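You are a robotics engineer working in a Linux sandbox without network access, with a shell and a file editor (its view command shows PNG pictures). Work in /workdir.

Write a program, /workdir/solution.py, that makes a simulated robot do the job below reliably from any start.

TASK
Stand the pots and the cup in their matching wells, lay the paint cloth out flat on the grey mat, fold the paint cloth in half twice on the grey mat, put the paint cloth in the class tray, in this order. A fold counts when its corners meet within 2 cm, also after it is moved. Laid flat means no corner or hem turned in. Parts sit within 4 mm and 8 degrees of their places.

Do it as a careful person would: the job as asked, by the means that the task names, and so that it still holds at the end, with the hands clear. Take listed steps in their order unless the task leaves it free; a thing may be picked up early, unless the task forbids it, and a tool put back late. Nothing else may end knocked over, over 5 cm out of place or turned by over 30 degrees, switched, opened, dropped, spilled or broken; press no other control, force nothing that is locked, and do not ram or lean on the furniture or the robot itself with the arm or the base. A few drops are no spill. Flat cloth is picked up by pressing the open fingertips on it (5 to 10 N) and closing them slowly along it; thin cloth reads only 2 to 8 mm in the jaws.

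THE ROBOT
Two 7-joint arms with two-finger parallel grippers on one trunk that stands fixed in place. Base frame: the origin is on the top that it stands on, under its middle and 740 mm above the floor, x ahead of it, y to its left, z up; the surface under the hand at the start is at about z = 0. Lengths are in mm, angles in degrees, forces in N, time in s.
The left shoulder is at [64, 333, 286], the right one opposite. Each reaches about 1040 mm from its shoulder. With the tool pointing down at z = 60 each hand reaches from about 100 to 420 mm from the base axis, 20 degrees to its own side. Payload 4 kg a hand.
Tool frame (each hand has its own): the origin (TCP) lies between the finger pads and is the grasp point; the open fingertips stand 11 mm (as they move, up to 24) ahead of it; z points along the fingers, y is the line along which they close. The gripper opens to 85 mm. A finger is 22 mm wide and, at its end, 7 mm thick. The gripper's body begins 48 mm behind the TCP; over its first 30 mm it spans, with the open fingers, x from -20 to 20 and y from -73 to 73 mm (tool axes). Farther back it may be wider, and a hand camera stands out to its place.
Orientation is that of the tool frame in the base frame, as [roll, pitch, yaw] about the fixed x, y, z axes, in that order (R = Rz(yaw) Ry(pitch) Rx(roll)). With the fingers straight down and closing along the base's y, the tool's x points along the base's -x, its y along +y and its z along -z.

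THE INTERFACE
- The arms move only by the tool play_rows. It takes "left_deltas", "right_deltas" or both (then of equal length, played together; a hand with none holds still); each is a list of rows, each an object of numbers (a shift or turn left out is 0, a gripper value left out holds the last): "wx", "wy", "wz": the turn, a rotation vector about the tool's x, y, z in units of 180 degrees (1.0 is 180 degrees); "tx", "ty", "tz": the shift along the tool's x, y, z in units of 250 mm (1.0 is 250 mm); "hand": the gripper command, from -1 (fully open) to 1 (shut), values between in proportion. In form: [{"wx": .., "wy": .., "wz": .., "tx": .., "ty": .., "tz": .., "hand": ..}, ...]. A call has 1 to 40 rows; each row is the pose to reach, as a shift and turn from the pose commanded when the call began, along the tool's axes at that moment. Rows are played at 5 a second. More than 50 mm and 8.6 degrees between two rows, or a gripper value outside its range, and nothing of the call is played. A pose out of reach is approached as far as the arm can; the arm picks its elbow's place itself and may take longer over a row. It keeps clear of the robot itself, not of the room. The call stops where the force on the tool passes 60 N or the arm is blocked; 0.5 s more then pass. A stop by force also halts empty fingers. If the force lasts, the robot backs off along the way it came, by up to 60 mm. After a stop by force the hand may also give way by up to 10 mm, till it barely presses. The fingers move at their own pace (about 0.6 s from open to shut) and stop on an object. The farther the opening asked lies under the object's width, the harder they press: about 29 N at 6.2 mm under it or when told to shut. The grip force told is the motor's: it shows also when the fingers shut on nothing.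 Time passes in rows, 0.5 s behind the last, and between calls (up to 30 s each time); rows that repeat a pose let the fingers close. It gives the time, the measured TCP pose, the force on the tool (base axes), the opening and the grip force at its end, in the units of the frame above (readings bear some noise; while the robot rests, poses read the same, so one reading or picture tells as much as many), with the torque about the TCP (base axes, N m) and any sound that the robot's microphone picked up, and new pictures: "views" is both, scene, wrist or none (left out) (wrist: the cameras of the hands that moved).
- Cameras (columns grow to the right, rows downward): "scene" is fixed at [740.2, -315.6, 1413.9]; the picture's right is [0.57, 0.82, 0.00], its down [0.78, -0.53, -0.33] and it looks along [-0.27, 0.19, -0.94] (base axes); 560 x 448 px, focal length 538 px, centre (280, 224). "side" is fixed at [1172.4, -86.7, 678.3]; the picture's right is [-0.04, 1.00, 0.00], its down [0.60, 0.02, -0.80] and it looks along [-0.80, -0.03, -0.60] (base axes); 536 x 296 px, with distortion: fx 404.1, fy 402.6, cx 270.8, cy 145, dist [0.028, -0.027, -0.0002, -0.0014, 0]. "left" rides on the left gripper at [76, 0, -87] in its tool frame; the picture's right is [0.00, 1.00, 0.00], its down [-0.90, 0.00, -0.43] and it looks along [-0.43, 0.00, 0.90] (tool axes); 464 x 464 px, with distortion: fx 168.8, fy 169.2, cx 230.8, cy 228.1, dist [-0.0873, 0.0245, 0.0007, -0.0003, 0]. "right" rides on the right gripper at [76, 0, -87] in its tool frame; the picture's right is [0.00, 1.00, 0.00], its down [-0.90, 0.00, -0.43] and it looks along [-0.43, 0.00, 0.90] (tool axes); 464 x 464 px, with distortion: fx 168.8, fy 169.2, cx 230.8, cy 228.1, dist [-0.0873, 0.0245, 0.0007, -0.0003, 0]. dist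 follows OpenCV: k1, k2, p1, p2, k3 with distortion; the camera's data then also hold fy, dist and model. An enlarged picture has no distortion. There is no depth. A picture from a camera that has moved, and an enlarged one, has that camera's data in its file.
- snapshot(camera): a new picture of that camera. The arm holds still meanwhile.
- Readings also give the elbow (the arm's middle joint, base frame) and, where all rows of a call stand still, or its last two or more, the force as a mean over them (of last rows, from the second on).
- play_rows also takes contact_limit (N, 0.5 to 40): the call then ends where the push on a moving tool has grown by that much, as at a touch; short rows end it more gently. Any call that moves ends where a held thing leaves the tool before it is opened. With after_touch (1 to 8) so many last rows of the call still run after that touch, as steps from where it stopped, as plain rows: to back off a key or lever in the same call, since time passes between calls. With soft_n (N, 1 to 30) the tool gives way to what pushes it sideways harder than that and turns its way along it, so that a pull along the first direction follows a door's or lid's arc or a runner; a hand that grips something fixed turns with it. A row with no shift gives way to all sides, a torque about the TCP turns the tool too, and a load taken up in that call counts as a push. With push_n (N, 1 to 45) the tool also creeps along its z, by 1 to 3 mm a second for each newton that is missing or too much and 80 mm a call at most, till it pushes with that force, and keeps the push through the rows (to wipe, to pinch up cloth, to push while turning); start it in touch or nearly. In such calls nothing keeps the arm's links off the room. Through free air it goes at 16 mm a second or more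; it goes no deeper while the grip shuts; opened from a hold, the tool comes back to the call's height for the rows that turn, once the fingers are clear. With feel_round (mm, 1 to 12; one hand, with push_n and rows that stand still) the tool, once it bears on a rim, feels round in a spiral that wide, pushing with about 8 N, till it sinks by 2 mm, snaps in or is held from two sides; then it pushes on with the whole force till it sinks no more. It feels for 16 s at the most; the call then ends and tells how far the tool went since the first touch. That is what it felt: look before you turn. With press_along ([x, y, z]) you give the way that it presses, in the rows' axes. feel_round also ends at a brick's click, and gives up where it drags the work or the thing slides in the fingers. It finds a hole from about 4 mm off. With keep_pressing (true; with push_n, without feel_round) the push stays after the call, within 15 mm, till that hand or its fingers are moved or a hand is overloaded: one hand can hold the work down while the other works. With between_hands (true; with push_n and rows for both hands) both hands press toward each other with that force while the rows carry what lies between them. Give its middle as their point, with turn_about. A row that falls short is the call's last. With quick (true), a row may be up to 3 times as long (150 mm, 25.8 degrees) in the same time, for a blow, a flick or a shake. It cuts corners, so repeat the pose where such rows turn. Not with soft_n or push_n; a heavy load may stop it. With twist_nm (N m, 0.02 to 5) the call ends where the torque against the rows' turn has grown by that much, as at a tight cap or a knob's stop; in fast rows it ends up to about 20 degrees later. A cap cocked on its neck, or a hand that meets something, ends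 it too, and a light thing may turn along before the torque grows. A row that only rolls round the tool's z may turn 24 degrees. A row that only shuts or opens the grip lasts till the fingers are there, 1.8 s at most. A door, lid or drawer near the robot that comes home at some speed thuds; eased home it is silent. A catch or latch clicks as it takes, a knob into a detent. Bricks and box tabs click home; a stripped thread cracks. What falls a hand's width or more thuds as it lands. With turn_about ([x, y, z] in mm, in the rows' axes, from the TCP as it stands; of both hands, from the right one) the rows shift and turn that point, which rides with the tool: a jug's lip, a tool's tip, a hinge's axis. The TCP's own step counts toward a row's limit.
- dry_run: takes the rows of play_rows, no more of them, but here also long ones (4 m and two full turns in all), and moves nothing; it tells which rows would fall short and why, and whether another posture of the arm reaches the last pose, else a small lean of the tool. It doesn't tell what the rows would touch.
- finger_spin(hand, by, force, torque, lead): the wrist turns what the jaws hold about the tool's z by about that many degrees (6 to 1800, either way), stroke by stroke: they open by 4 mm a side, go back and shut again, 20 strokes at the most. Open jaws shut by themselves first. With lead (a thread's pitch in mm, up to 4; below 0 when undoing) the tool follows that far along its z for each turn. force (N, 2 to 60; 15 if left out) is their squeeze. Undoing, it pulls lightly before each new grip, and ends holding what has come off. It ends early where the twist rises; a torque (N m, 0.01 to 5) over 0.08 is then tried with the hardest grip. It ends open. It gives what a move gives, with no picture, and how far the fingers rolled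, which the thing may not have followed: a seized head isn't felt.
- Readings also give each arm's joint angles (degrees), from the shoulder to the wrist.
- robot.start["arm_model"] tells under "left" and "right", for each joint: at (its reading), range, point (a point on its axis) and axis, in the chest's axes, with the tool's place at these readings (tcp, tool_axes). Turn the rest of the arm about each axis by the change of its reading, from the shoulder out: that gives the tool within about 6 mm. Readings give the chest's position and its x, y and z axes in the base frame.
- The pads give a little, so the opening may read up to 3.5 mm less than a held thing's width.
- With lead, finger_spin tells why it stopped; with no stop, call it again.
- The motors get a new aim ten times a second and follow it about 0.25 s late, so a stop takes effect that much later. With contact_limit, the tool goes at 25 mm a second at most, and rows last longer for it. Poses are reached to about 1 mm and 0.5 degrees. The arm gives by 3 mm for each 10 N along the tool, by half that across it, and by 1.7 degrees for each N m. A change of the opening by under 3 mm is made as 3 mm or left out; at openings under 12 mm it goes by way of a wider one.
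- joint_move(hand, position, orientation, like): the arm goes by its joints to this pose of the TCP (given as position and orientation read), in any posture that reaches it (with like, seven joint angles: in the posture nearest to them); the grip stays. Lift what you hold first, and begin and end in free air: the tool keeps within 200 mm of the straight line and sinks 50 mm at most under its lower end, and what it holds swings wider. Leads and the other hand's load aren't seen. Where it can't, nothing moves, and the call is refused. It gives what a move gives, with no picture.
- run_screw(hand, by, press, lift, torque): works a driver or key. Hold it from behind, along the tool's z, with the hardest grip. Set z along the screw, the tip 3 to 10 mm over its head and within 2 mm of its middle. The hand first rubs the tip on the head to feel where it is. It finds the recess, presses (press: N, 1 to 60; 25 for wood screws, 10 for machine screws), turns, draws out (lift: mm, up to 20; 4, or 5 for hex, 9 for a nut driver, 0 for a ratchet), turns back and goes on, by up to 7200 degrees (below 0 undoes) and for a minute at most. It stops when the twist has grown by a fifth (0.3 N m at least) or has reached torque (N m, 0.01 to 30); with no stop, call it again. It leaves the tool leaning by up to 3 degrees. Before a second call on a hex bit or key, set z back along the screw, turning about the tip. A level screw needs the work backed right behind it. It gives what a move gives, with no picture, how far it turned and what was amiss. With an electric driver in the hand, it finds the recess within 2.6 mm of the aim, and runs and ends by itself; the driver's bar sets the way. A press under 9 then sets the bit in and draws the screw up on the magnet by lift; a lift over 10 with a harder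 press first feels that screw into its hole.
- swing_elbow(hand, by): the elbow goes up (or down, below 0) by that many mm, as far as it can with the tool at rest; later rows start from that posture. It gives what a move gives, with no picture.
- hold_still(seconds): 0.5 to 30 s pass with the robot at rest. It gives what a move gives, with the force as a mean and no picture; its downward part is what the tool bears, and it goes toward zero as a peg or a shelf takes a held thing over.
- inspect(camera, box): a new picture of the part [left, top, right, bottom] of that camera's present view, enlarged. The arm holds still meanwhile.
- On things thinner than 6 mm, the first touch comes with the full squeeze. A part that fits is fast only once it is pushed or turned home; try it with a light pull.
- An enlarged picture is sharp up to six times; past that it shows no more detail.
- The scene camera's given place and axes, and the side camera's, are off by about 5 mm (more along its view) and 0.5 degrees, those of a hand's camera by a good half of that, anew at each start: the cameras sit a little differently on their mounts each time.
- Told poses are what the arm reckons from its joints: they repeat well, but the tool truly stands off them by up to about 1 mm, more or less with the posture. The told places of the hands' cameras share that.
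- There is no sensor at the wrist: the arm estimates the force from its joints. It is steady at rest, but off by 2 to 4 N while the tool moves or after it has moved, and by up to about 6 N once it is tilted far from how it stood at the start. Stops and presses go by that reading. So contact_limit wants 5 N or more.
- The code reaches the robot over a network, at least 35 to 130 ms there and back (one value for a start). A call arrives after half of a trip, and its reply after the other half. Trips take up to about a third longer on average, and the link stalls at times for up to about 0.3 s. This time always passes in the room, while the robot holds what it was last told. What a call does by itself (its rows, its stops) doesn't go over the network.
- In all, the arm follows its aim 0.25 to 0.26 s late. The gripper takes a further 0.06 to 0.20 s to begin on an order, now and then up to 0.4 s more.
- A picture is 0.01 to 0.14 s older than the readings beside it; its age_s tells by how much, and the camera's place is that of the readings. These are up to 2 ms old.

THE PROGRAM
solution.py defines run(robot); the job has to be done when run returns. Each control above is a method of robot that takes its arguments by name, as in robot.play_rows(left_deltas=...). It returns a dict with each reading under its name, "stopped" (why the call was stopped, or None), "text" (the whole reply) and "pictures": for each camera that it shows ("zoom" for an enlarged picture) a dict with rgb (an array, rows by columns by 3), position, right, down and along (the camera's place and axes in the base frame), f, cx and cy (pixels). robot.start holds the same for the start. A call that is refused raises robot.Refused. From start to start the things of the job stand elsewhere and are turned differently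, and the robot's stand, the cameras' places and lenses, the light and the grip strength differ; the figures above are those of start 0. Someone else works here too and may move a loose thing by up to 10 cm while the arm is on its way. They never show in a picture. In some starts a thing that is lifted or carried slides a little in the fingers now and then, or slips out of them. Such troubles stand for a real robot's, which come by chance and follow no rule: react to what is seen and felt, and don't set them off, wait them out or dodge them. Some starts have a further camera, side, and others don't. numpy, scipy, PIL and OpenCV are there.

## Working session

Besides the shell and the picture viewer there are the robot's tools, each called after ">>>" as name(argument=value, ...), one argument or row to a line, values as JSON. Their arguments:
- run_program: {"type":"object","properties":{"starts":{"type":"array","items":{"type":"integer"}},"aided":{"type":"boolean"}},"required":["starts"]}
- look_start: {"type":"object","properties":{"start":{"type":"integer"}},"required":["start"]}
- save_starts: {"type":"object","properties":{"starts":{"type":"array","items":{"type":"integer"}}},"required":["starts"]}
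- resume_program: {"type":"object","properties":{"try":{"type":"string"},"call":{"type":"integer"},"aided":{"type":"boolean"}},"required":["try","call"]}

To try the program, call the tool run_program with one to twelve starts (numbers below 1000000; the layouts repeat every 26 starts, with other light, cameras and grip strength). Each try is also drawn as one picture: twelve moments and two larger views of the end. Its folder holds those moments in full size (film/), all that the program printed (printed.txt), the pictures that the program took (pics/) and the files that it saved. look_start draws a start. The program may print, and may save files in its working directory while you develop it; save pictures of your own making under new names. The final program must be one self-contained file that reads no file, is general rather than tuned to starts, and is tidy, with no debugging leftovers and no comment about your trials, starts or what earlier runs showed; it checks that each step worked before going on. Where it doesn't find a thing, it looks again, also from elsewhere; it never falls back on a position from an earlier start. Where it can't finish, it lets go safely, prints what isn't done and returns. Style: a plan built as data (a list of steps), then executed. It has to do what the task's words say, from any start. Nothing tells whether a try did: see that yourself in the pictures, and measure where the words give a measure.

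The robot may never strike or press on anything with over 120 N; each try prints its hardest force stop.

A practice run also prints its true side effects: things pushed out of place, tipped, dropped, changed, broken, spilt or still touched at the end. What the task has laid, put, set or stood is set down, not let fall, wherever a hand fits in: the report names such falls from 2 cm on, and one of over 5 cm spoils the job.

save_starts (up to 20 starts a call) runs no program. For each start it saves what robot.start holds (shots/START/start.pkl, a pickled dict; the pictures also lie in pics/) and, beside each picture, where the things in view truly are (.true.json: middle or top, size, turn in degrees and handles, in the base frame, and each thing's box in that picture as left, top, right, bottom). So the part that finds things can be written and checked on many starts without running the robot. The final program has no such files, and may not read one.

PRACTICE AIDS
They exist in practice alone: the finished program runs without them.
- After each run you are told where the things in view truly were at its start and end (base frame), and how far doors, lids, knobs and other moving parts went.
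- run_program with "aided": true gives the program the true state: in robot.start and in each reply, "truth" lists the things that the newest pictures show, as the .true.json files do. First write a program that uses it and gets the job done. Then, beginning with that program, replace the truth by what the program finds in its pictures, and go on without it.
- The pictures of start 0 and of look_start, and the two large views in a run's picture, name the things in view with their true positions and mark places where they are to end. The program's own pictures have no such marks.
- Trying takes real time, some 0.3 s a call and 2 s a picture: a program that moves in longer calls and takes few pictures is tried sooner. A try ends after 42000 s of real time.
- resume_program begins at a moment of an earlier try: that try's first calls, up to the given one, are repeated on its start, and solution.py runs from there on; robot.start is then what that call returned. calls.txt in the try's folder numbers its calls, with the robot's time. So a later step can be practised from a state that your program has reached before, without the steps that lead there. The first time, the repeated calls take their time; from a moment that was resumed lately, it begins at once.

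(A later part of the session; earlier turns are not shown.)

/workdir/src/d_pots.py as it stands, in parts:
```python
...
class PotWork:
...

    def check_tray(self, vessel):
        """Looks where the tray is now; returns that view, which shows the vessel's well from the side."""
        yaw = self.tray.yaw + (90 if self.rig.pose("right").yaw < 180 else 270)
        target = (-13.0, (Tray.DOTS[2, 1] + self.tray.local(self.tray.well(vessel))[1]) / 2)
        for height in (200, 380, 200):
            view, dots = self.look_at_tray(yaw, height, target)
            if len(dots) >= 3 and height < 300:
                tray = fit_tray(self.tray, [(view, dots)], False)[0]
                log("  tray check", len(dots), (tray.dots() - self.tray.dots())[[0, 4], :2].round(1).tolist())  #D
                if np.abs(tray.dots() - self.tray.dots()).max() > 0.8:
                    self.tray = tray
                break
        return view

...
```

```bash
cd /workdir; cat src/g_work.py
```

```text
HEM_INSET, RIDGE_INSET, TIP_INSET = 15.0, 44.0, 48.0
OVERHANG, MAT_MARGIN = 10.0, 28.0
OUTWARD = {"left": np.array([0.0, 1.0]), "right": np.array([0.0, -1.0])}
AHEAD = np.array([1.0, 0.0])
KITE_HANG, WIDEST_SPAN = 425.0, 440.0
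ONE_LAYER = 3.4
CREASE_INSET, SCOOP = 14.0, 28.0
SLACK = (16.0, 14.5)

Span = collections.namedtuple("Span", "bias length limit")
SPANS = {"long": Span(0.0, LONG - 2 * HEM_INSET, LONG - 5), "short": Span(90.0, SHORT - 2 * HEM_INSET, SHORT - 5),
         "long or diagonal": Span(10.0, 360.0, WIDEST_SPAN)}
Fold = collections.namedtuple("Fold", "width length doubled reach")
FIRST_FOLD = Fold(SHORT, LONG, False, 510.0)
SECOND_FOLD = Fold(LONG, SHORT / 2, True, 640.0)


def corner_pinch(corner, span=SPANS["long"]):
    """A pinch at a corner that makes a pleat along one of its hems and keeps off its very tip."""
    if not corner.side:
        return Pinch(corner.place(TIP_INSET, 0), corner.course)
    if span.bias < 45:
        return Pinch(corner.place(HEM_INSET, RIDGE_INSET), corner.course + 90)
    return Pinch(corner.place(RIDGE_INSET, HEM_INSET), corner.course)


def trailing(points, course, length=130.0):
    """The points, each with the turn that cloth of this course makes as it is trailed through them."""
    path, turn = [(points[0], 0.0)], 0.0
    for start, end in zip(points, points[1:]):
        askew = math.radians(wrap(heading(end - start) - course - turn))
        turn += math.degrees(askew - 2 * math.atan(math.tan(askew / 2) * math.exp(-norm((end - start)[:2]) / length)))
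        path.append((end, turn))
    return path


class ClothWork:
    """Lays the cloth flat, folds it twice and puts it in the tray.

    The table's far edge serves as a smoother: a corner that hangs over it and is drawn back can't turn in."""

    def __init__(self, rig, pots):
        self.rig, self.pots, self.hands = rig, pots, ClothHands(rig)
        self.mat = None
        self.place = None
        self.laid = None
        self.depth = SHORT
        self.missed = []
        self.grips = {}
        self.repairs = 0
        self.stacked = False
        self.sighted = None
        self.quad = None

    def note_tray(self):
        self.hands.tray, self.hands.posts = self.pots.tray, np.vstack([ROBOT_POSTS, self.pots.posts(None)[2:]])

    def find_mat(self):
        self.place = self.pots.cloth[:, :2].mean(axis=0)
        self.note_tray()
        rough = find_mat(self.rig.view("scene"))
        centre = rough.centre if rough else np.array([400.0, 100.0])
        for hand, shift in (("right", (140, -40)), ("right", (200, -150)), ("left", (140, 40))):
            self.hands.hover(hand, centre + shift, 400)
            self.mat = find_mat(self.rig.view(hand))
            log("MAT", self.mat)  #D
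            if self.mat and self.mat.edge:
                return
        raise Trouble("the grey mat and the table's edge weren't found")

    def lane(self, leeway):
        """The y at which both hands work best, at most this far from the mat's middle."""
        return float(np.clip(0, self.mat.centre[1] - leeway, self.mat.centre[1] + leeway))

    @property
    def middle(self):
        return self.lane(45)

    def on_mat(self, quad):
        return bool((np.abs(quad - self.mat.centre) < MAT_SIZE / 2).all())

    def on_table(self, xy):
        """Whether both fingers of a pinch at this place find the table under them."""
        return xy[0] < self.mat.edge - 35 and xy[1] > self.pots.tray.centre[1] - 90

    def sight(self, hand, place, radius, height=1.0):
        sight = ClothSight(self.hands.look(hand, place, radius), place, radius + 40, height, self.pots.tray.holds(place))
        report(self, sight, hand)  #D
        return sight

    def find_cloth(self, radius=290.0, height=1.0):
        """A sight of the whole cloth: where it was left, or else anywhere on the table."""
        for place in np.array([self.place, self.mat.centre, (280, -330), (480, -330), (300, 330), (230, 0)], float):
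            sight = self.sight("right" if place[1] < 300 else "left", place, radius, height)
            if sight.centre is not None and (sight.cut_off or norm(sight.centre - place) > 0.4 * radius):
                sight = self.sight("right" if sight.centre[1] < 300 else "left", sight.centre, radius, height)
            if sight.centre is not None:
                self.place = sight.centre
                return sight
        raise Trouble("the cloth wasn't found")

    def doubt(self, corner):
        """What speaks against pinching at a corner."""
        return 200 * (1 - corner.sure) + 70 * sum(norm(corner.xy - xy) < 30 for xy in self.missed[1:])

    def take(self, plan, corners):
        """Pinches as planned and notes how each corner sits in its hand, and how good a hold that is."""
        for hand, corner in corners.items():
            self.grips[hand] = corner._replace(course=corner.course - plan.poses[hand].yaw)
            self.missed.append(corner.xy)
        self.hands.pinch(plan)
        self.missed, self.laid = [], None
        for hand in self.hands.held:
            flaw = 0.3 * (self.rig.gap(hand) > ONE_LAYER) if hand in corners else 0.15
            self.grips[hand] = self.grips[hand]._replace(score=self.grips[hand].score - flaw)

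    def in_hand(self, hand):
        """The corner that a hand holds, as it is turned now."""
        grip = self.grips[hand]
        return grip._replace(xy=self.hands.tip(hand)[:2], course=grip.course + self.rig.pose(hand).yaw)

    @property
    def keeper(self):
        """The hand with the better hold."""
        return max(self.hands.held, key=lambda hand: self.grips[hand].score)

    def trail_moves(self, hand, corner, pinches, start, cost=0.0):
        """Moves that let the cloth hang by one corner beyond the table's edge and trail it onto the mat."""
        side = OUTWARD[hand][1]
        lane = self.middle + 50 if hand == "right" else max(-50, self.mat.centre[1] - 170)
        twists = (0,) if pinches else (0, 50, -50, 100, -100, 160, -160)
        for veer, pull, lap, twist in itertools.product((20, 10, 0), (0, 110, 220, 330), (-360, 0, 360), twists):
            way = along(180 - side * veer)
            brink = np.array([self.mat.edge + 80, lane])
            end = brink + way * (375 + (brink[0] - self.mat.far + 10) / -way[0])
            turn = wrap(heading(-way) - corner.side * 30 - corner.course) + lap + twist
            middle = np.array([self.mat.centre[0], brink[1]])
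            high = KITE_HANG + 65
            trail = [at(middle, high), at(brink, high), at(brink, 150), at((brink + end) / 2, 150), at(end, 150)]
            over = start[:2] + pull * unit(middle - start[:2])
            path = [(at(start, start[2] + 40), 0), (at(start[:2] + (over - start[:2]) / 3, max(start[2] + 40, 220)), 0),
                    (at(over, high), turn / 3)] + [(point, turn) for point in trail]
            if abs(turn) < 270:
                effort = 0.4 * (20 - veer) + 0.03 * pull + 0.08 * abs(turn) + 0.5 * abs(twist)
                yield Move(cost + effort, pinches, {hand: path}, (corner, way))

    def trail(self, plan):
        self.hands.carry(plan, 0, 1, speed=100)
        self.hands.carry(plan, 1, 5, rest=2)
        self.hands.carry(plan, 5, speed=160)
        (hand,) = plan.ways
        self.place = self.hands.tip(hand)[:2] - 240 * plan.move.note[1]
        self.laid = "trailed"

    def take_corner(self, sight):
        """Trails the cloth by an open corner, or else by what sticks out most, so that a far corner comes to lie open.

        A stack would stay folded if it were held by its corners: it is taken lightly by the middle of its top layer."""
        corners, moves = sight.corners[:3] + sight.tips()[:5], []
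        if self.stacked:
            corners = [Corner(sight.middle - TIP_INSET * along(course), course, 0, 0.0, 1.0) for course in range(0, 360, 45)]
        for corner, span, hand in itertools.product(corners, ("long", "short"), HANDS):
            pinch = corner_pinch(corner, SPANS[span])._replace(force=5.0 if self.stacked else 8.0)
            if (corner.side or span == "long") and self.on_table(pinch.xy):
                cost = self.doubt(corner) + 40 * (span == "short")
                moves += self.trail_moves(hand, corner, {hand: pinch}, at(pinch.xy, 0), cost)
        self.stacked = False
        plan = self.hands.plan(moves)
        self.take(plan, {hand: plan.move.note[0] for hand in plan.poses})
        self.stacked = self.rig.gap(self.keeper) > 2 * ONE_LAYER
        self.trail(plan)

    def trail_again(self):
        """Lets the cloth hang from the better hold alone and trails it onto the mat."""
        keeper = self.keeper
        if other(keeper) in self.hands.held:
            self.hands.release([other(keeper)])
        self.hands.go(self.hands.approach({}))
        self.trail(self.hands.plan(self.trail_moves(keeper, self.in_hand(keeper), {}, self.hands.tip(keeper))))

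    def drape(self, span, end, low=12.0):
        """Each hand's points that sweep cloth, held taut over this span, over the mat as far as x = end."""
        hang = 345.0 if span < 300 else 226.0 if span < 390 else 200.0
        sweep = [(1.25 * hang + 60, hang + 22), (1.05 * hang, hang - 3), (0.7 * hang, 0.88 * hang),
                 (0.35 * hang, 0.62 * hang), (0.13 * hang, 0.3 * hang), (0, low)]
        return {hand: [at((max(end - back, 260), self.middle) + OUTWARD[hand] * span / 2, z) for back, z in sweep]
                for hand in HANDS}

    def spread_moves(self, corners, kind, cost):
        """Moves that pinch these corners and hold the cloth up between both hands.

        One hand rises first, so that no part of the cloth stays lying across the line between them."""
        span = SPANS[kind]
        pinches = {hand: corner_pinch(corner, span) for hand, corner in corners.items()}
        if not all(self.on_table(pinch.xy) for pinch in pinches.values()):
            return
        grips = {hand: corners.get(hand) or self.in_hand(hand) for hand in HANDS}
        starts = {hand: at(pinches[hand].xy, 0) if hand in pinches else self.hands.tip(hand) for hand in HANDS}
        near = min(norm(starts["left"] - starts["right"]) - 10, span.length - 25)
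        drape = self.drape(span.length, self.mat.edge + OVERHANG)
        first = max(HANDS, key=lambda hand: grips[hand].score - (hand in pinches))
        twists = [(0,) if hand in pinches and grips[hand].side else (0, 35, -35, 70, -70) for hand in HANDS]
        for laps, twist in itertools.product(itertools.product((0, -360, 360), repeat=2), itertools.product(*twists)):
            turns = {hand: wrap(heading(-OUTWARD[hand]) - grips[hand].side * span.bias - grips[hand].course) + lap + by
                     for hand, lap, by in zip(HANDS, laps, twist)}
            if max(map(abs, turns.values())) < 200:
                paths = {}
                for hand, start in starts.items():
                    high = at((400, self.middle) + OUTWARD[hand] * near / 2, 400 if span.bias > 45 else 340)
                    steep = at((400, self.middle) + OUTWARD[hand] * 70, KITE_HANG - 0.75 * near * (hand != first))
                    lifted = at(start, max(start[2], 35))
                    paths[hand] = [(lifted, 0), ((lifted + steep) / 2, turns[hand] / 3), (steep, 2 * turns[hand] / 3)]
                    paths[hand] += [(point, turns[hand]) for point in [high] + drape[hand]]
                effort = 0.2 * sum(map(abs, turns.values())) + 1.5 * sum(map(abs, twist))
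                yield Move(cost + effort, pinches, paths, (corners, kind))

    def spread(self, moves):
        """Holds the cloth taut between both hands and lays it down; the hand with the better hold keeps it.

        A hem is laid over the table's edge. Anything else would slide off there, and is laid on the mat."""
        plan = self.hands.plan(moves)
        corners, kind = plan.move.note
        self.take(plan, corners)
        self.hands.carry(plan, 0, 1, speed=100)
        self.hands.carry(plan, 1, 4, speed=170, rest=1)
        self.stacked = False
        span = self.hands.stretch(SPANS[kind].limit) - 8
        log("SPAN", kind, round(span + 8), {h: round(self.grips[h].score, 2) for h in HANDS}); peek(self, "hang")  #D
        hem = all(self.grips[hand].side for hand in HANDS) and min(abs(span + 24 - side) for side in (LONG, SHORT)) < 13
        if not hem and span < 300:
            return self.trail_again()
        end = self.mat.edge + OVERHANG if hem else self.mat.far - 105
        paths = {hand: [(point, 0) for point in points] for hand, points in self.drape(span, end, 12 if hem else 35).items()}
        ways = follow({hand: self.rig.pose(hand) for hand in HANDS}, paths)
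        if not ways:
            raise NoWay("the hands found no way to lay the cloth down")
        self.hands.go({hand: way[:1] for hand, way in ways.items()}, speed=140, rest=2)
        self.hands.go({hand: way[1:] for hand, way in ways.items()}, speed=130)
        peek(self, "edge")  #D
        self.depth = LONG if span < 300 else SHORT
        self.place = np.array([end - self.depth / 2 + 25, self.middle])
        self.hands.release([other(self.keeper)], AHEAD, OPEN_WIDE)
        self.laid = "over the edge" if hem else "on the mat"

    def take_hem(self, sight):
        """Spreads the cloth by a hem that lies open from end to end; tells whether there was one.

        A corner that is turned in is taken along to the table's edge, with either face down in turn."""
        moves = []
        for first, second, length in sight.hems():
            for left, right in ((first, second), (second, first)):
                flips = wrap(heading(sight.centre - left.xy) - heading(right.xy - left.xy)) > 0
                cost = 200 * (2 - left.score - right.score) + 20 * (length == SHORT) + 10 * flips
                if sight.share < 0.85 and length == LONG:
                    cost += 150 + min(left.xy[0], right.xy[0]) - sight.places()[:, 0].min()
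                if sight.frame:
                    cost += 300 * (min(left.tip, right.tip) > 0.85) + 150 * (flips != self.repairs % 2)
                kind = "long" if length == LONG else "short"
                moves += self.spread_moves({"left": left, "right": right}, kind, cost)
        self.repairs += bool(sight.frame)
        try:
            self.spread(moves)
        except NoWay:
            if self.hands.held:
                raise
            return False
        return True

    def take_next(self):
        """While one hand keeps its hold, the other takes the far corner of a trail, or of doubled cloth the side
        corner that sticks out most: that one lies on top. If a short hem lies open, both hands are freed for it."""
        keeper, trailed = self.keeper, self.laid == "trailed"
        hand, held = other(keeper), self.hands.tip(keeper)[:2]
        sight = self.sight(hand, self.place, 190 if trailed else 250)
        if self.laid == "over the edge" and sight.share > 0.6:
            return self.draw_back(sight)
        if self.laid == "on the mat":
            peaks = sorted(sight.corners, key=lambda corner: corner.xy[0])[:1]
            if (sight.share > 0.78 or any(length == SHORT for _, _, length in sight.hems())
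                    or any(abs(wrap(heading(held - peak.xy) - peak.course - 90 * peak.side)) < 30 for peak in peaks)):
                return self.hands.release([keeper], AHEAD, OPEN_WIDE)
        corners = [corner for corner in sight.corners + sight.tips()
                   if corner.xy[0] < self.mat.edge - 12 and norm(corner_pinch(corner).xy - held) > 150]
        merits = [4 * norm(held - corner.xy) if trailed else -1.5 * corner.xy[0] for corner in corners]
        moves = []
        for corner, merit in zip(corners, merits):
            cost = self.doubt(corner) + max(max(merits) - merit - 100 * trailed, 0)
            moves += self.spread_moves({hand: corner}, "long or diagonal", cost)
        return self.spread(moves)

    def draw_back(self, sight):
        """Pins the cloth's near side, lets its held side hang over the table's edge, and draws it onto the mat."""
        keeper, places, ways = self.keeper, sight.places(28), {}
        near = self.mat.far - MAT_MARGIN - self.depth
        for hand in (other(keeper), keeper):
            pin = places[np.argmax(places @ (0.6 * OUTWARD[hand] - AHEAD))] + (6, 0) - 14 * OUTWARD[hand]
            if hand == keeper:
                self.hands.release([keeper], AHEAD, OPEN_WIDE)
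            ways[hand] = self.hands.pin(hand, pin, min(near + 34 - pin[0], -90) * AHEAD)
        peek(self, "over")  #D
        self.hands.draw(ways)
        self.place = np.array([near + self.depth / 2, sight.centre[1]])

    def free_idle_hands(self):
        """Lifts the hands that hold nothing off the table."""
        self.hands.held = {hand for hand in self.hands.held if self.rig.gap(hand) > 0.35}
        self.hands.pinning.clear()
        low = [hand for hand in HANDS if hand not in self.hands.held and self.hands.tip(hand)[2] < 60]
        if low:
            self.hands.release(low)

    def let_go(self):
        """Sets down on the mat whatever the hands still hold."""
        self.free_idle_hands()
        tips = {hand: self.hands.tip(hand) for hand in self.hands.held}
        if tips:
            aside = self.hands.approach({})
            if aside:
                self.rig.move(aside)
            middle = np.mean(list(tips.values()), axis=0)
            self.place = np.array([self.mat.centre[0] + 20, self.middle])
            high = KITE_HANG if len(tips) == 1 else 260
            stages = [at(middle, max(middle[2], high)), at(self.place + (90, 0), high), at(self.place - (110, 0), 15)]
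            ways = follow({hand: self.rig.pose(hand) for hand in tips},
                          {hand: [(stage + at(tip - middle, 0), 0) for stage in stages] for hand, tip in tips.items()})
            self.rig.move(ways or {hand: self.rig.pose(hand).but(z=60) for hand in tips}, speed=150)
            self.hands.release(list(tips))

    def withdraw(self):
        """Lets go of the cloth and takes both hands out of the way."""
        self.let_go()
        aside = self.hands.approach({})
        if aside:
            self.rig.move(aside)

    def is_flat(self):
        self.sighted = self.find_cloth()
        self.quad = np.array([corner.xy for corner in self.sighted.frame])
        return self.sighted.lies_flat() and self.on_mat(self.quad)

    def lay_flat(self):
        """Works the cloth from hold to hold till it is seen to lie flat on the mat."""
        mishaps = 0
        for _ in range(V["rounds"]):
            try:
                if not self.hands.held:
                    if self.is_flat():
                        log("FLAT", self.rig.now["t"], self.rig.open)  #D
                        return
                    if self.stacked or not self.take_hem(self.sighted):
                        self.take_corner(self.sighted)
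                    mishaps = 0
                elif self.laid:
                    self.take_next()
                    mishaps = 0
                else:
                    self.trail_again()
            except Mishap as mishap:
                log("MISHAP", mishap)  #D
                self.free_idle_hands()
                mishaps += 1
                if mishaps > 1 or isinstance(mishap, NoWay):
                    self.laid = None
                if mishaps > 2 or self.stacked:
                    self.let_go()
                    mishaps = 0
        raise Trouble("the cloth wouldn't lie flat")

    def fold(self, fold):
        """Pinches the middle of the cloth's first and third side, lifts it so that it hangs doubled beyond the
        table's edge, and draws it onto the mat."""
        self.stacked = True
        ends = (self.quad[[0, 2]] + self.quad[[1, 3]]) / 2
        across = heading(self.quad[1] + self.quad[2] - self.quad[0] - self.quad[3])
        line = unit(ends[1] - ends[0])
        pinches = [Pinch(ends[0] + CREASE_INSET * line, across), Pinch(ends[1] - CREASE_INSET * line, across)]
        if fold.doubled:
            pinches[1] = Pinch(ends[1] - V["hin"] * line, across)
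            log("HEM", ends.round(1).tolist(), "true", self.rig.C.round(1).tolist())  #D
        back = -V["drag"] * line * fold.doubled
        middle, hang = ends.mean(axis=0) + back, (fold.width - PINCH_GAP) / 2 + 3
        brink, ridge = self.mat.edge + 40, min(self.mat.far - MAT_MARGIN, fold.reach) - hang
        lane = self.lane(120 if fold.doubled else 45)
        points = [np.array([x, lane, z]) for x, z in ((middle[0], hang + 35), (brink, hang + 35), (brink, 35),
                                                      (ridge + 45, 25), (ridge, 4))]
        if fold.doubled or V["same"]:
            points[-2:] = [np.array([ridge + 45, lane, 28]), np.array([ridge, lane, V["lz"]])]
        moves = []
        for order in (HANDS, HANDS[::-1]):
            turn = wrap(heading(OUTWARD[order[1]]) - heading(line))
            paths = {}
            for hand, pinch in zip(order, pinches):
                offset = pinch.xy + back - middle
                turned = [at(norm(offset) * along(heading(offset) + share * turn), 0) for share in (0.25, 0.5, 0.75, 1)]
                paths[hand] = [(at(middle + offset, z), 0) for z in (30 + 20 * fold.doubled, hang + 35)]
                paths[hand] += [(at(middle, hang + 35) + by, turn * (k + 1) / 4) for k, by in enumerate(turned[:3])]
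                paths[hand] += [(point + turned[3], turn) for point in points]
            if abs(turn) < 120 and (turn > 0 or not fold.doubled):
                moves.append(Move(0.2 * abs(turn), dict(zip(order, pinches)), paths))
        plan = self.hands.plan(moves)
        if fold.doubled:
            self.hands.pinch_doubled(plan, next(iter(plan.poses)), back)
        else:
            self.hands.pinch(plan)
        self.hands.carry(plan, 0, 1, speed=80)
        peek(self, "foldlift", at(ends[1] + back, 35), 70)  #D
        self.hands.carry(plan, 1, 7, speed=130, rest=1)
        peek(self, "foldhang", at((brink, lane), hang / 2 + 35), 0.3 * LONG + 0.2 * fold.length)  #D
        self.hands.carry(plan, 7, speed=100)
        self.place = np.array([ridge + hang - fold.width / 4, lane])
        peek(self, "foldlaid", at(self.place, 10), 0.3 * LONG + 0.2 * fold.length)  #D

    def shows_fold(self, fold, height):
        """Looks at the folded cloth and notes its outline, beginning with the side that faces the robot.
        Tells whether that is so near to the half of what was folded that the layers' corners must meet."""
        sight = self.find_cloth(math.hypot(fold.length, fold.width / 2) / 2 + 50, height)
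        quad = sight.outline()
        self.quad = min((np.roll(quad, k, axis=0) for k in range(4)), key=lambda quad: quad[:2, 0].sum())
        if self.pots.tray.holds(sight.centre):
            self.quad = np.roll(self.quad, 1, axis=0)
        excess = sides_of(self.quad) - [fold.length, fold.width / 2] * 2
        filled = sight.share * LONG * SHORT / cv2.contourArea(self.quad.astype(np.float32))
        log("FOLDED excess", excess.round(1), round(sight.share, 3), round(filled, 3), "TRUE", mismatch(self.rig))  #D
        return bool((excess < SLACK * 2).all()) and excess.min() > -12 and abs(filled - 1) < 0.05

    def fold_once(self):
        self.quad = np.roll(self.quad, 1, axis=0)
        self.fold(FIRST_FOLD)
        self.hands.release(HANDS, -AHEAD, OPEN_AND_SMOOTH if V["same"] else OPEN)

    def is_folded_once(self):
        return self.shows_fold(FIRST_FOLD, 2) and self.on_mat(self.quad)

    def fold_twice(self):
        self.fold(SECOND_FOLD)
        self.hands.release(HANDS, -AHEAD, OPEN_AND_SMOOTH)

    def is_folded_twice(self):
        return self.shows_fold(SECOND_FOLD, 4) and self.on_mat(self.quad)

    def put_in_tray(self):
        """Takes the middle of the last crease and trails the cloth over the tray's wall into the tray."""
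        self.pots.check_tray()
        self.note_tray()
        tray, crease = self.pots.tray, self.quad[:2].mean(axis=0)
        inward = unit(self.quad.mean(axis=0) - crease)
        start, (u, _) = crease + SCOOP * inward, Tray.BAY
        end = SCOOP - norm(self.quad.mean(axis=0) - crease) + V["vend"]

        def path(swerve):
            points = [at(start - 8 * inward, 25), at(start + (swerve - 25, -50), 42), at(start + (swerve - 15, -115), 55)]
            points += [at(tray.place((u, v)), z) for v, z in ((160, 75), (90, 75), (0, 45), (end + 25, 30), (end, 24))]
            return trailing(points, heading(-inward))

        paths = [path(swerve) for swerve in range(-40, 81, 10)]
        pinch = Pinch(crease + (SCOOP + 4 - PINCH_GAP / 2) * inward, heading(inward), 6.0)
        plan = self.hands.plan([Move(10 * abs(wrap(heading(-inward) + path[-1][1] + 90 - tray.yaw)), {"right": pinch}, {"right": path})
                                for path in paths])
        log("TRAYPATH", [(p.round().tolist(), round(t)) for p, t in plan.move.paths["right"]])  #D
        self.hands.scoop(plan, inward)
        self.hands.carry(plan, 0, 1, speed=80)
        peek(self, "traylift", at(start, 10), 90)  #D
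        self.hands.carry(plan, 1, 3, speed=90)
        peek(self, "trayturn", at(start + (30, -50), 20), 130)  #D
        self.hands.carry(plan, 3, 5, speed=90)
        peek(self, "traywall", at(tray.place((u, 160)), 20), 130)  #D
        self.hands.carry(plan, 5, speed=90)
        peek(self, "trayin", at(tray.place((u, 0)), 20), 130)  #D
        self.hands.release(["right"], along(tray.yaw - 90), OPEN_OVER_WALL)
        self.place = tray.place(Tray.BAY)

    def is_in_tray(self):
        return self.shows_fold(SECOND_FOLD, Tray.FLOOR + 4) and self.pots.tray.holds(self.quad, 6)
```

```bash
cd /workdir; cat src/f_sight.py; cat src/x_exp.py | head -30
```

```text
LONG, SHORT = 391.0, 272.0
STRIPES = (26.0, 41.5)


def spots(firsts, seconds):
    return np.array(list(itertools.product(firsts, seconds)), float)


def sides_of(quad):
    return np.linalg.norm(np.roll(quad, -1, axis=0) - quad, axis=1)


class Corner(collections.namedtuple("Corner", "xy course side score tip")):
    """A corner of the cloth. Its long hem runs along course; its short hem goes off to the left (side 1) or right."""

    def place(self, on_long, on_short):
        return self.xy + on_long * along(self.course) + on_short * along(self.course + 90 * self.side)

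    @property
    def sure(self):
        return self.score - 0.3 * (1 - self.tip)


class ClothSight:
    """What one picture shows of the cloth, on a level raster."""

    STRIPE_RUN = np.arange(4, 80, 8)
    LOOKS_OF_CORNER = (("plain", spots((4, 11, 18), STRIPE_RUN[2:])),
                       ("red", spots(STRIPES, STRIPE_RUN)),
                       ("plain", spots((33.7, 50), STRIPE_RUN)),
                       ("bare", spots((-4, -9), np.arange(-4, 80, 8))),
                       ("bare", spots(np.arange(-4, 54, 8), (-4, -9))))
    TIP = np.array([(6.0, 6.0), (5.0, 10.0), (10.0, 5.0)])

    def __init__(self, view, centre, radius, height, in_tray=False):
        self.grid = grid = Grid.around(centre, radius, 1.5)
        points = grid.points(height)
        self.seen = view.sample(view.clear, points) > 0.99
        r, g, b = np.log(view.sample(cv2.GaussianBlur(view.rgb, (0, 0), 0.5), points) + 6.0).transpose(2, 0, 1)
        tones = np.stack([r - g, b - g, g])
        inked = self.seen & (np.abs(tones[1] + 0.16) < 0.16)
        lines = ndimage.white_tophat(tones[0], 9) > 0.1
        from_bold, from_print = (ndimage.distance_transform_edt(~(inked & printed)) * grid.step
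                                 for printed in (tones[0] > 0.52, (tones[0] > 0.52) | lines))
        beside = self.seen & (from_bold > 3) & (from_bold < 9) & (np.abs(tones[0]) < 0.14) & (tones[1] < -0.02)
        beige = np.median(tones[:, beside], axis=1) if beside.sum() > 60 else (0.02, -0.12, np.percentile(g, 97))
        red, blue, light = tones - np.reshape(beige, (3, 1, 1))
        hue = np.maximum.reduce([blue / 0.18, (blue + 0.057 * red) / -0.24, red / -0.15, red / 0.16 * (from_print > 5)])
        dark = ramp(light + 1.08 * np.maximum(red, 0) * (from_print <= 5), 0.0, -0.45)
        bare = ramp(0.65 * hue + 0.35 * dark, 0.3, 0.7)
        if in_tray:
            bare = np.maximum(ramp(hue, 0.8, 1.2), ramp(red + 0.04 * np.minimum(light, 0), 0.035, 0.075) * (from_print > 2.5))
        self.picture = view.sample(view.rgb, points)  #D
        self.maps = {"cloth": (1 - bare) * self.seen, "bare": bare * self.seen}
        self.maps["red"] = self.maps["cloth"] * ramp(red, 0.15, 0.5)
        self.maps["plain"] = self.maps["cloth"] - self.maps["red"]

    def values(self, kind, xy):
        cells = np.moveaxis(self.grid.cell(xy), -1, 0)
        return ndimage.map_coordinates(self.maps[kind], cells, order=1)

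    def patch(self):
        """The raster cells of the one patch of cloth that bears the most print."""
        solid = ndimage.binary_opening(self.maps["cloth"] > 0.5, iterations=3)
        solid = ndimage.binary_closing(solid, iterations=2)
        labels, count = ndimage.label(solid)
        weights = ndimage.sum(self.maps["red"] * ndimage.binary_dilation(self.maps["plain"] > 0.8, iterations=3) + 0.02,
                              labels, np.arange(1, count + 1))
        if count == 0 or weights.max() < 80:
            return np.zeros_like(solid)
        return ndimage.binary_fill_holes(labels == 1 + np.argmax(weights))

    def places(self, inset=0):
        """The places on the patch that lie at least this far inside it."""
        return self.grid.place(np.argwhere(ndimage.distance_transform_edt(self.patch) * self.grid.step > inset))

    @property
    def centre(self):
        return self.places().mean(axis=0) if self.patch.any() else None

    @property
    def middle(self):
        """The place that lies deepest within the patch and near to its centre."""
        depth = ndimage.distance_transform_edt(self.patch) * self.grid.step
        return self.grid.peak(depth - 0.3 * np.hypot(self.grid.x - self.centre[0], self.grid.y - self.centre[1]))[0]

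    @property
    def share(self):
        """The patch's area as a share of the whole cloth's."""
        return self.patch.sum() * self.grid.step ** 2 / (LONG * SHORT)

    @property
    def cut_off(self):
        """Whether the patch reaches to where the picture ends."""
        return bool((self.patch & ~ndimage.binary_erosion(self.seen, iterations=6)).any())

    def likeness(self, xy, course, side):
        """How well each part of a corner's pattern matches, for arrays of places and courses."""
        turn = np.radians(course)[..., None, None]
        ahead = np.concatenate([np.cos(turn), np.sin(turn)], -1)
        aside = side * np.concatenate([-np.sin(turn), np.cos(turn)], -1)
        return np.array([self.values(kind, xy[..., None, :] + at[:, :1] * ahead + at[:, 1:] * aside).mean(axis=-1)
                         for kind, at in self.LOOKS_OF_CORNER + (("plain", self.TIP),)])

    def corner_near(self, xy, course, side):
        def misfit(trial):
            parts = self.likeness(trial[:2], trial[2], side)
            edges = self.values("cloth", [Corner(trial[:2], trial[2], side, 0, 0).place(*at) for at in hems])
            return -parts[:5].sum() - 0.3 * parts[5] + 0.5 * np.abs(edges - 0.5).mean()

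        hems = np.vstack([spots([0], range(24, 70, 9)), spots(range(24, 58, 6), [0])])
        first = np.array([*xy, course])
        best = optimize.minimize(misfit, first, method="Nelder-Mead", options={
            "initial_simplex": first + np.vstack([np.zeros(3), 3 * np.eye(3)]), "xatol": 0.2, "fatol": 0.003}).x
        parts = self.likeness(best[:2], best[2], side)
        return Corner(best[:2], wrap(best[2]), side, float(parts[:5].prod() ** 0.5), float(parts[5]))

    def corners(self):
        """The corners that lie open with nothing around them, the clearest first."""
        share = self.grid.ring_mean(self.patch.astype(np.float32), 30)
        outside = ndimage.distance_transform_edt(~self.patch) * self.grid.step
        places = self.grid.place(2 * np.argwhere(((share > 0.1) & (share < 0.36) & (outside < 16))[::2, ::2]))
        courses = np.arange(0.0, 360.0, 6.0)
        found = []
        for side in (1, -1):
            scores = self.likeness(places[:, None], courses[None], side)[:5].prod(axis=0)
            while scores.size and scores.max() > 0.15:
                place, course = np.unravel_index(np.argmax(scores), scores.shape)
                found.append(self.corner_near(places[place], courses[course], side))
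                scores[np.linalg.norm(places - places[place], axis=1) < 35] = 0
        found = [corner for corner in found if corner.sure > 0.55]
        found += [corner for corner in self.frame if all(norm(corner.xy - seen.xy) > 20 for seen in found)
                  and self.values("cloth", [corner.place(8, 45), corner.place(45, 8)]).min() > 0.5]
        return sorted(found, key=lambda corner: -corner.sure)

    def frame(self):
        """If the cloth lies flat but for its corners: where these belong, in turn and beginning with a long hem."""
        if self.share < 0.9:
            return []
        quad = self.outline()
        quad = np.roll(quad, np.argmax(sides_of(quad)) % 2, axis=0)
        if np.abs(sides_of(quad) - [LONG, SHORT] * 2).max() > 10:
            return []
        courses = [heading(quad[k ^ 1] - quad[k]) for k in range(4)]
        return [Corner(xy, course, np.sign(wrap(heading(quad.mean(axis=0) - xy) - course)), 0.9, 0.0)
                for xy, course in zip(quad, courses)]

    def tips(self):
        """The points at which the patch sticks out, as corners of no known side. Stripes speak for a true corner."""
        places, tips = self.places(), []
        for turn in range(0, 360, 20) if len(places) else ():
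            xy = places[np.argmax(places @ along(turn))]
            near = places[np.linalg.norm(places - xy, axis=1) < 70]
            pointed = 1 - len(near) * self.grid.step ** 2 / (math.pi * 70 ** 2 / 2)
            score = 0.6 * min(pointed, 0.5) + min(self.values("red", near).mean(), 0.15)
            tips.append(Corner(xy, heading(near.mean(axis=0) - xy), 0, score, 1.0))
        tips.sort(key=lambda tip: -tip.score)
        return [tip for k, tip in enumerate(tips) if all(norm(tip.xy - better.xy) > 40 for better in tips[:k])]

    def hems(self):
        """Pairs of open corners with a whole hem between them, and that hem's length."""
        for first, second in itertools.combinations(self.corners, 2):
            line = second.xy - first.xy
            for length, turn in ((LONG, 0), (SHORT, 90)):
                askew = max(abs(wrap(first.course + turn * first.side - heading(line))),
                            abs(wrap(second.course + turn * second.side - heading(-line))))
                if first.side != second.side and -45 < norm(line) - length < 12 and askew < 25:
                    yield first, second, length

    def lies_flat(self):
        """Whether the whole cloth shows, with no corner or hem turned in."""
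        whole = [corner for corner in self.corners if corner.score > 0.6 and corner.tip > 0.85]
        if not self.frame or not all(any(norm(place.xy - c.xy) < 8 for c in whole) for place in self.frame):
            return False
        quad = np.array([corner.place(8, 8) for corner in self.frame])
        cover = [self.values("cloth", np.linspace(a, b, 60)) for a, b in zip(quad, np.roll(quad, -1, axis=0))]
        return ndimage.uniform_filter1d(np.concatenate(cover), 6).min() > 0.5

    def outline(self):
        """The corners, in turn, of the four straight lines that fit the patch's rim."""
        rims, _ = cv2.findContours(self.patch.astype(np.uint8), cv2.RETR_EXTERNAL, cv2.CHAIN_APPROX_NONE)
        rim = self.grid.place(max(rims, key=len)[:, 0, ::-1]).astype(np.float32)
        quad = cv2.boxPoints(cv2.minAreaRect(rim)).astype(float)
        for reach in (25, 8):
            lines = []
            for a, b in zip(quad, np.roll(quad, -1, axis=0)):
                way = unit(b - a)
                on, off = (rim - a) @ way, (rim - a) @ (-way[1], way[0])
                near = rim[(np.abs(off) < reach) & (on > 12) & (on < norm(b - a) - 12)]
                fit = cv2.fitLine(near, cv2.DIST_HUBER, 0, 0.01, 0.01).ravel() if len(near) > 20 else (*way, *a)
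                lines.append(cross((fit[2], fit[3], 1), (fit[2] + fit[0], fit[3] + fit[1], 1)))
            meets = np.array([cross(lines[k - 1], lines[k]) for k in range(4)], float)
            quad = meets[:, :2] / meets[:, 2:]
        return quad + [unit(xy - quad.mean(axis=0)) for xy in quad]


Mat = collections.namedtuple("Mat", "centre far edge")
MAT_SIZE = np.array([500.0, 540.0])


def find_mat(view):
    """The grey mat's middle, the x of its far side and that of the table's edge beyond it (or None)."""
    grid = Grid((0, -500), (950, 700), 3.0)
    seen = view.sample(view.clear, grid.points())
    red, blue, light = (view.sample(tone, grid.points()) for tone in view.tones)
    grey = ramp(blue, -0.08, -0.02) * ramp(np.abs(red + 0.04), 0.16, 0.10) * ramp(np.abs(light + 0.1), 0.6, 0.4)
    wood = ramp(red, 0.10, 0.16) * ramp(blue, -0.15, -0.25)
    size = (MAT_SIZE / grid.step).round().astype(int)
    score = cv2.blur(((grey - wood) * seen).astype(np.float32), tuple(size[::-1]), borderType=cv2.BORDER_CONSTANT)
    centre, share = grid.peak(score)
    if share < 0.3:
        return None
    far = centre[0] + MAT_SIZE[0] / 2
    beside = (np.abs(grid.y - centre[1]) < 220) & (seen > 0.99)
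    profile = (blue * beside).sum(axis=1) / np.maximum(beside.sum(axis=1), 1)
    rise = np.convolve(profile, [0.25] * 4 + [0] + [-0.25] * 4, "same")
    rise *= (np.abs(grid.x[:, 0] - far - 95) < 80) & (ndimage.minimum_filter1d(beside.sum(axis=1), 11) > 40)
    return Mat(centre, far, grid.x[np.argmax(rise), 0] if rise.max() > 0.06 else None)
import os, re
SETUP = {7: ([495.12, -363.32], [2.68, -0.5, -1.94, 0.13, -0.13, -0.09], (408., 121.)), 6: ([496.75, -312.22], [0.08, -3.25, -1.7, -0.22, -0.14, 0.03], (411., 172.)), 13: ([495.66, -313.28], [-0.88, 2.07, 3.25, -0.07, 0.74, 0.47], (411., 166.))}
def setup(robot, cap=2400):
    global T0; T0 = time.time()
    g = Rig(robot); S = int(re.search(r'start(\d+)', os.getcwd())[1]); V.update(cap=cap)
    tray, mount, mat = SETUP[S]
    g.mount['right'] = np.array(mount)
    P = PotWork.__new__(PotWork); P.rig = g; P.tray = Tray(tray, 0, []); W = ClothWork(g, P)
    W.mat = Mat(np.array(mat), mat[0] + 250, mat[0] + 290); W.hands.tray = P.tray
    P.check_tray = lambda: None; P.lies = {}; P.stood = set()
    return g, W, W.hands
def pics(g, *a):
    try: pics_(g, *a)
    except Exception as e: log('pics failed', repr(e))
    overtime()
def pics_(g, tag, target, r=110, cams=('scene', 'side')):
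    g.np = getattr(g, 'np', 0) + 1; t = None
    for cam in cams:
        if cam in HANDS: v = g.as_view(cam, g.call('snapshot', camera=cam)['pictures'][cam])
        else:
            g.fixed = getattr(g, 'fixed', {})
            if cam not in g.fixed:
                try: g.fixed[cam] = View(g.robot.snapshot(camera=cam)['pictures'][cam])
                except Exception: g.fixed[cam] = None
            v = g.fixed[cam]
            if v is None: continue
        px = v.pixels([target + r * np.array(d) for d in np.vstack([np.eye(3), -np.eye(3)])])
        c = v.pixels([target])[0]; h = min(max((px.max(0) - px.min(0)).max() / 2, 30), 140)
        box = np.clip([c - h, c + h], 0, v.rgb.shape[1::-1]).round().astype(int).ravel().tolist()
        try: z = g.call('inspect', camera=cam, box=box)
```

```bash
cd /workdir; sed -i 's/    def check_tray(self, vessel):/    def check_tray(self, vessel=POTS[2]):/' src/d_pots.py; sed -i 's/P.check_tray = lambda: None/P.check_tray = lambda *a: None/' src/x_exp.py; sed -n '/^FLAT/,$p' runs/046_start114/log.txt | grep -v "dry: every" | cut -c1-210 | sed 's/ q\[[-0-9,]*\]//g' | head -90
```

```text
FLAT 450.9 1.0
DONE lay the cloth flat on the mat 450.9
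  plan 4 46 18 None {'right': (180, [-0.0, -0.0]), 'left': (180, [-0.0, -0.0])}
     . t=456.4 R2312 r:[205.8,195.5,69.8] F[-1,0,1] g50.4 l:[576.7,191.9,68.0] F[-2,0,-1] g50.4 
     . t=458.6 R2324 r:[206.7,197.3,22.5] F[-2,-1,8] g50.7 l:[578.0,191.7,22.1] F[-3,-1,8] g50.4 
     . t=467.0 R2397 r:[207.3,197.2,25.5] F[-1,-2,8] g2.8 l:[579.3,191.1,25.6] F[0,0,6] g2.8 
PINCH {'right': (2.8, 8, np.float64(2.3)), 'left': (2.8, 6, np.float64(2.1))}
     . t=468.2 R2408 r:[206.2,195.6,54.6] F[-1,1,-1] g2.8 l:[577.4,192.0,54.3] F[-1,0,0] g2.8 
PIC 1 foldlift 468.2 ('[[591,78,1],[195,82,1],[196,309,1],[589,304,1]]', 0.83) {'left': ([577, 192, 30], 180, 2.8), 'right': ([206, 196, 31], 180, 2.8)}
     . t=475.2 R2511 r:[684.9,-8.8,173.6] F[-1,0,1] g2.8 l:[687.6,363.5,173.5] F[-1,-1,0] g2.8 
PIC 2 foldhang 475.2 ('[[685,378,27],[686,-16,29],[686,-20,31],[678,372,28]]', 0.09) {'left': ([688, 364, 149], 271, 2.8), 'right': ([687, -8, 150], 270, 2.8)}
     . t=480.3 R2576 r:[396.4,-8.1,28.4] F[0,2,1] g2.8 l:[396.7,362.7,27.9] F[-2,-1,2] g2.8 
PIC 3 foldlaid 480.3 ('[[519,379,2],[518,-17,2],[513,-22,1],[517,374,1]]', 0.49) {'left': ([397, 363, 4], 271, 2.8), 'right': ([396, -8, 4], 271, 2.8)}
     . t=482.7 R2596 l:[382.1,362.9,87.6] F[-2,-1,0] g44.8 r:[382.3,-8.0,87.9] F[-1,0,-1] g44.8 
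     . t=487.9 R2610 r:[397.3,116.8,371.0] F[0,1,1] g84.8 l:[402.1,539.6,330.3] F[-2,0,0] g84.8 right left
SIGHT 7 right 487.9 ('[[519,378,2],[518,-17,2],[513,-22,1],[518,373,1]]', 0.51) [(0, 2, -1, 0.99, 1.0), (3, 139, 1, 0.97, 1.0), (2, 132, -1, 0.94, 1.0), (1, 1, 1, 0.89, 1.0)]
FOLDED excess [ 9.8  2.9 10.3  2.2] 0.526 1.006 TRUE (395, 395, 400)
DONE fold the cloth once 487.9
HEM [[381.7, 179.5], [520.2, 179.3]] true [[519.0, 378.0, 2.0], [518.0, -17.0, 2.0], [513.0, -22.0, 1.0], [518.0, 373.0, 1.0]]
  plan 2 163 18 None {'right': (180, [-18.0, -0.0]), 'left': (180, [18.0, 0.0])}
     . t=493.2 R2627 r:[390.0,178.9,71.5] F[0,1,1] g50.1 l:[508.5,179.0,71.2] F[0,0,0] g50.1 
     . t=495.4 R2641 r:[390.0,180.4,24.5] F[-2,0,6] g50.4 l:[506.6,179.5,27.9] F[-1,0,-1] g50.1 
     . t=500.1 R2704 r:[389.3,181.1,27.2] F[-1,2,6] g0.3 
PINCH {'right': (0.3, 6, np.float64(3.3))}
MISHAP the cloth left the right hand
     . t=502.0 R2727 l:[506.9,179.5,88.3] F[-1,-2,0] g44.8 r:[389.8,181.4,87.3] F[-2,0,-2] g44.5 
SETBACK fold the cloth a second time 502.0
     . t=506.0 R2738 r:[403.2,120.5,371.1] F[-1,1,2] g84.8 l:[401.0,541.7,329.3] F[-1,-1,0] g84.8 right left
SIGHT 8 right 506.0 ('[[486,375,2],[480,-15,2],[475,-19,1],[485,371,1]]', 0.49) [(3, 139, 1, 1.0, 1.0), (0, 2, -1, 0.98, 1.0), (2, 135, -1, 0.96, 1.0), (1, 2, 1, 0.89, 1.0)]
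FOLDED excess [-38.4  16.4  13.6  18.3] 0.495 0.919 TRUE (390, 390, 394)
     . t=508.4 R2746 r:[395.4,130.8,410.7] F[-1,1,0] g84.8 right
SIGHT 9 right 508.4 ('[[486,375,2],[480,-15,2],[475,-19,1],[485,371,1]]', 0.49) [(0, 2, -1, 1.0, 1.0), (3, 138, 1, 1.0, 1.0), (2, 134, -1, 0.96, 1.0), (1, 2, 1, 0.92, 1.0)]
  plan 235 218 208 (Corner(xy=array([393.0422165 , 181.01641929]), course=0, side=0, score=0.0, tip=1.0), array([-1.0000000e+00,  1.2246468e-16])) {'left': (90, [0.0, 0.0])}
     . t=515.6 R2764 r:[463.0,-469.3,329.8] F[0,2,0] g49.6 l:[440.7,180.2,69.8] F[-2,-1,0] g50.1 
     . t=517.8 R2778 l:[441.5,180.6,22.6] F[-2,-1,9] g50.1 
     . t=521.9 R2822 l:[441.7,180.4,25.9] F[-2,0,7] g3.9 
PINCH {'left': (3.9, 7, np.float64(1.0))}
     . t=523.1 R2837 l:[441.7,181.0,64.4] F[0,0,0] g3.9 
     . t=529.0 R2897 l:[712.9,59.9,506.8] F[-1,-1,-1] g3.6 
     . t=535.1 R2948 l:[225.2,51.2,173.5] F[0,0,1] g3.6 
     . t=539.9 R2977 r:[410.9,-1.4,266.3] F[0,1,1] g85.1 right
SIGHT 10 right 539.9 ('[[248,121,1],[274,3,1],[294,34,1],[246,106,1]]', 0.15) []
MISHAP the hands found no way to take the cloth
     . t=544.0 R3002 r:[460.1,-470.5,328.9] F[-2,1,0] g85.1 
  plan 12 16 8 (Corner(xy=array([225.78401049,  51.10058651]), course=0.4000000000000199, side=0, score=-0.3, tip=1.0), array([-1.0000000e+00,  1.2246468e-16])) {}
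     . t=545.3 R3013 l:[225.6,51.5,214.2] F[-1,-2,-1] g3.6 
     . t=550.4 R3076 l:[714.8,57.2,504.8] F[-2,0,-1] g3.6 
     . t=556.4 R3158 l:[224.9,53.1,174.0] F[-1,0,0] g3.6 
     . t=560.5 R3194 r:[409.8,0.9,266.5] F[0,-1,0] g85.1 right
SIGHT 11 right 560.5 ('[[245,120,1],[277,9,1],[295,39,1],[243,104,1]]', 0.15) []
MISHAP the hands found no way to take the cloth
     . t=564.7 R3225 r:[462.3,-470.3,330.2] F[-1,1,1] g85.1 
  plan 12 16 8 (Corner(xy=array([225.54178633,  52.82609142]), course=0.09973819994760902, side=0, score=-0.3, tip=1.0), array([-1.0000000e+00,  1.2246468e-16])) {}
     . t=565.9 R3234 l:[225.1,53.1,214.3] F[-2,0,1] g3.6 
     . t=571.1 R3271 l:[713.2,58.7,506.6] F[-2,-2,0] g3.6 
     . t=577.0 R3316 l:[226.0,50.8,172.7] F[0,-2,1] g3.6 
     . t=581.2 R3344 r:[410.9,-1.0,268.0] F[0,-1,1] g85.1 right
SIGHT 12 right 581.2 ('[[250,122,1],[280,6,1],[300,42,1],[247,108,1]]', 0.15) []
MISHAP the hands found no way to take the cloth
     . t=585.3 R3368 r:[456.6,-470.9,329.8] F[-1,0,1] g85.1 
     . t=593.2 R3451 l:[272.0,176.3,39.6] F[-1,1,1] g3.6 
     . t=595.3 R3474 l:[272.6,176.0,99.6] F[0,0,0] g45.6 
     . t=600.1 R3493 r:[338.4,113.3,422.5] F[-1,1,0] g85.1 l:[400.7,539.7,329.6] F[0,-1,0] g85.1 right left
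SIGHT 13 right 600.1 ('[[348,245,1],[369,126,4],[390,194,9],[332,216,2]]', 0.23) []
  plan 106 160 143 (Corner(xy=array([224., 118.]), course=32.44155877190613, side=0, score=np.float32(0.33548725), tip=1.0), array([-1.0000000e+00,  1.2246468e-16])) {'left': (122, [3.0, -5.0])}
     . t=606.4 R3518 r:[458.8,-469.9,329.6] F[2,1,1] g50.4 l:[265.8,141.6,71.1] F[-2,-1,0] g50.4 
     . t=609.0 R3550 l:[267.5,141.9,24.6] F[0,0,15] g50.7 
     . t=612.3 R3598 l:[267.4,141.3,28.7] F[-1,1,13] g4.5 
PINCH {'left': (4.5, 13, np.float64(1.0))}
     . t=613.7 R3613 l:[266.8,142.3,63.4] F[-2,-2,-1] g3.6 
     . t=619.5 R3674 l:[712.9,60.9,508.9] F[-1,-1,-1] g3.6 
     . t=625.5 R3740 l:[226.1,52.3,172.7] F[-1,0,0] g3.6 
     . t=630.0 R3801 r:[409.5,-0.6,265.9] F[-1,0,1] g85.1 right
SIGHT 14 right 630.0 ('[[356,24,3],[190,-32,78],[203,-39,57],[355,18,2]]', 0.21) [(0, 140, 1, 0.92, 1.0), (3, 1, -1, 0.89, 1.0)]
MISHAP the hands found no way to take the cloth
     . t=634.3 R3857 r:[459.5,-470.5,329.1] F[-1,0,1] g85.1 
  plan 12 15 8 (Corner(xy=array([226.24193296,  52.24207952]), course=0.09991273349308472, side=0, score=np.float32(0.035487235), tip=1.0), array([-1.0000000e+00,  1.2246468e-16])) {}
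     . t=635.5 R3870 l:[226.3,52.8,212.2] F[-1,0,0] g3.6 
     . t=640.7 R3927 l:[713.2,60.5,508.1] F[-2,-1,0] g3.1 
     . t=646.6 R3993 l:[225.5,51.7,172.8] F[-2,-2,-2] g3.1 
     . t=650.8 R4040 r:[409.7,-0.1,267.1] F[1,1,0] g85.1 right
SIGHT 15 right 650.8 ('[[355,20,3],[182,-30,80],[199,-33,53],[354,13,2]]', 0.22) [(3, 3, -1, 0.91, 1.0), (0, 139, 1, 0.9, 1.0)]
MISHAP the hands found no way to take the cloth
     . t=655.2 R4101 r:[461.2,-471.0,329.7] F[0,1,0] g85.1 
  plan 12 15 8 (Corner(xy=array([225.75806704,  51.74207952]), course=-0.0999127334930705, side=0, score=np.float32(0.035487235), tip=1.0), array([-1.0000000e+00,  1.2246468e-16])) {}
     . t=656.4 R4119 l:[226.0,51.6,212.8] F[-2,0,-1] g3.1 
     . t=661.5 R4177 l:[711.7,57.0,509.3] F[-2,-1,1] g3.1 
     . t=667.5 R4248 l:[225.9,51.8,171.6] F[-1,-1,-1] g3.1 
     . t=671.7 R4326 r:[410.8,-0.3,266.4] F[-1,0,1] g85.1 right
SIGHT 16 right 671.7 ('[[357,18,3],[184,-28,76],[202,-26,48],[355,10,1]]', 0.22) [(3, 5, -1, 0.92, 1.0), (0, 138, 1, 0.87, 0.9)]
```

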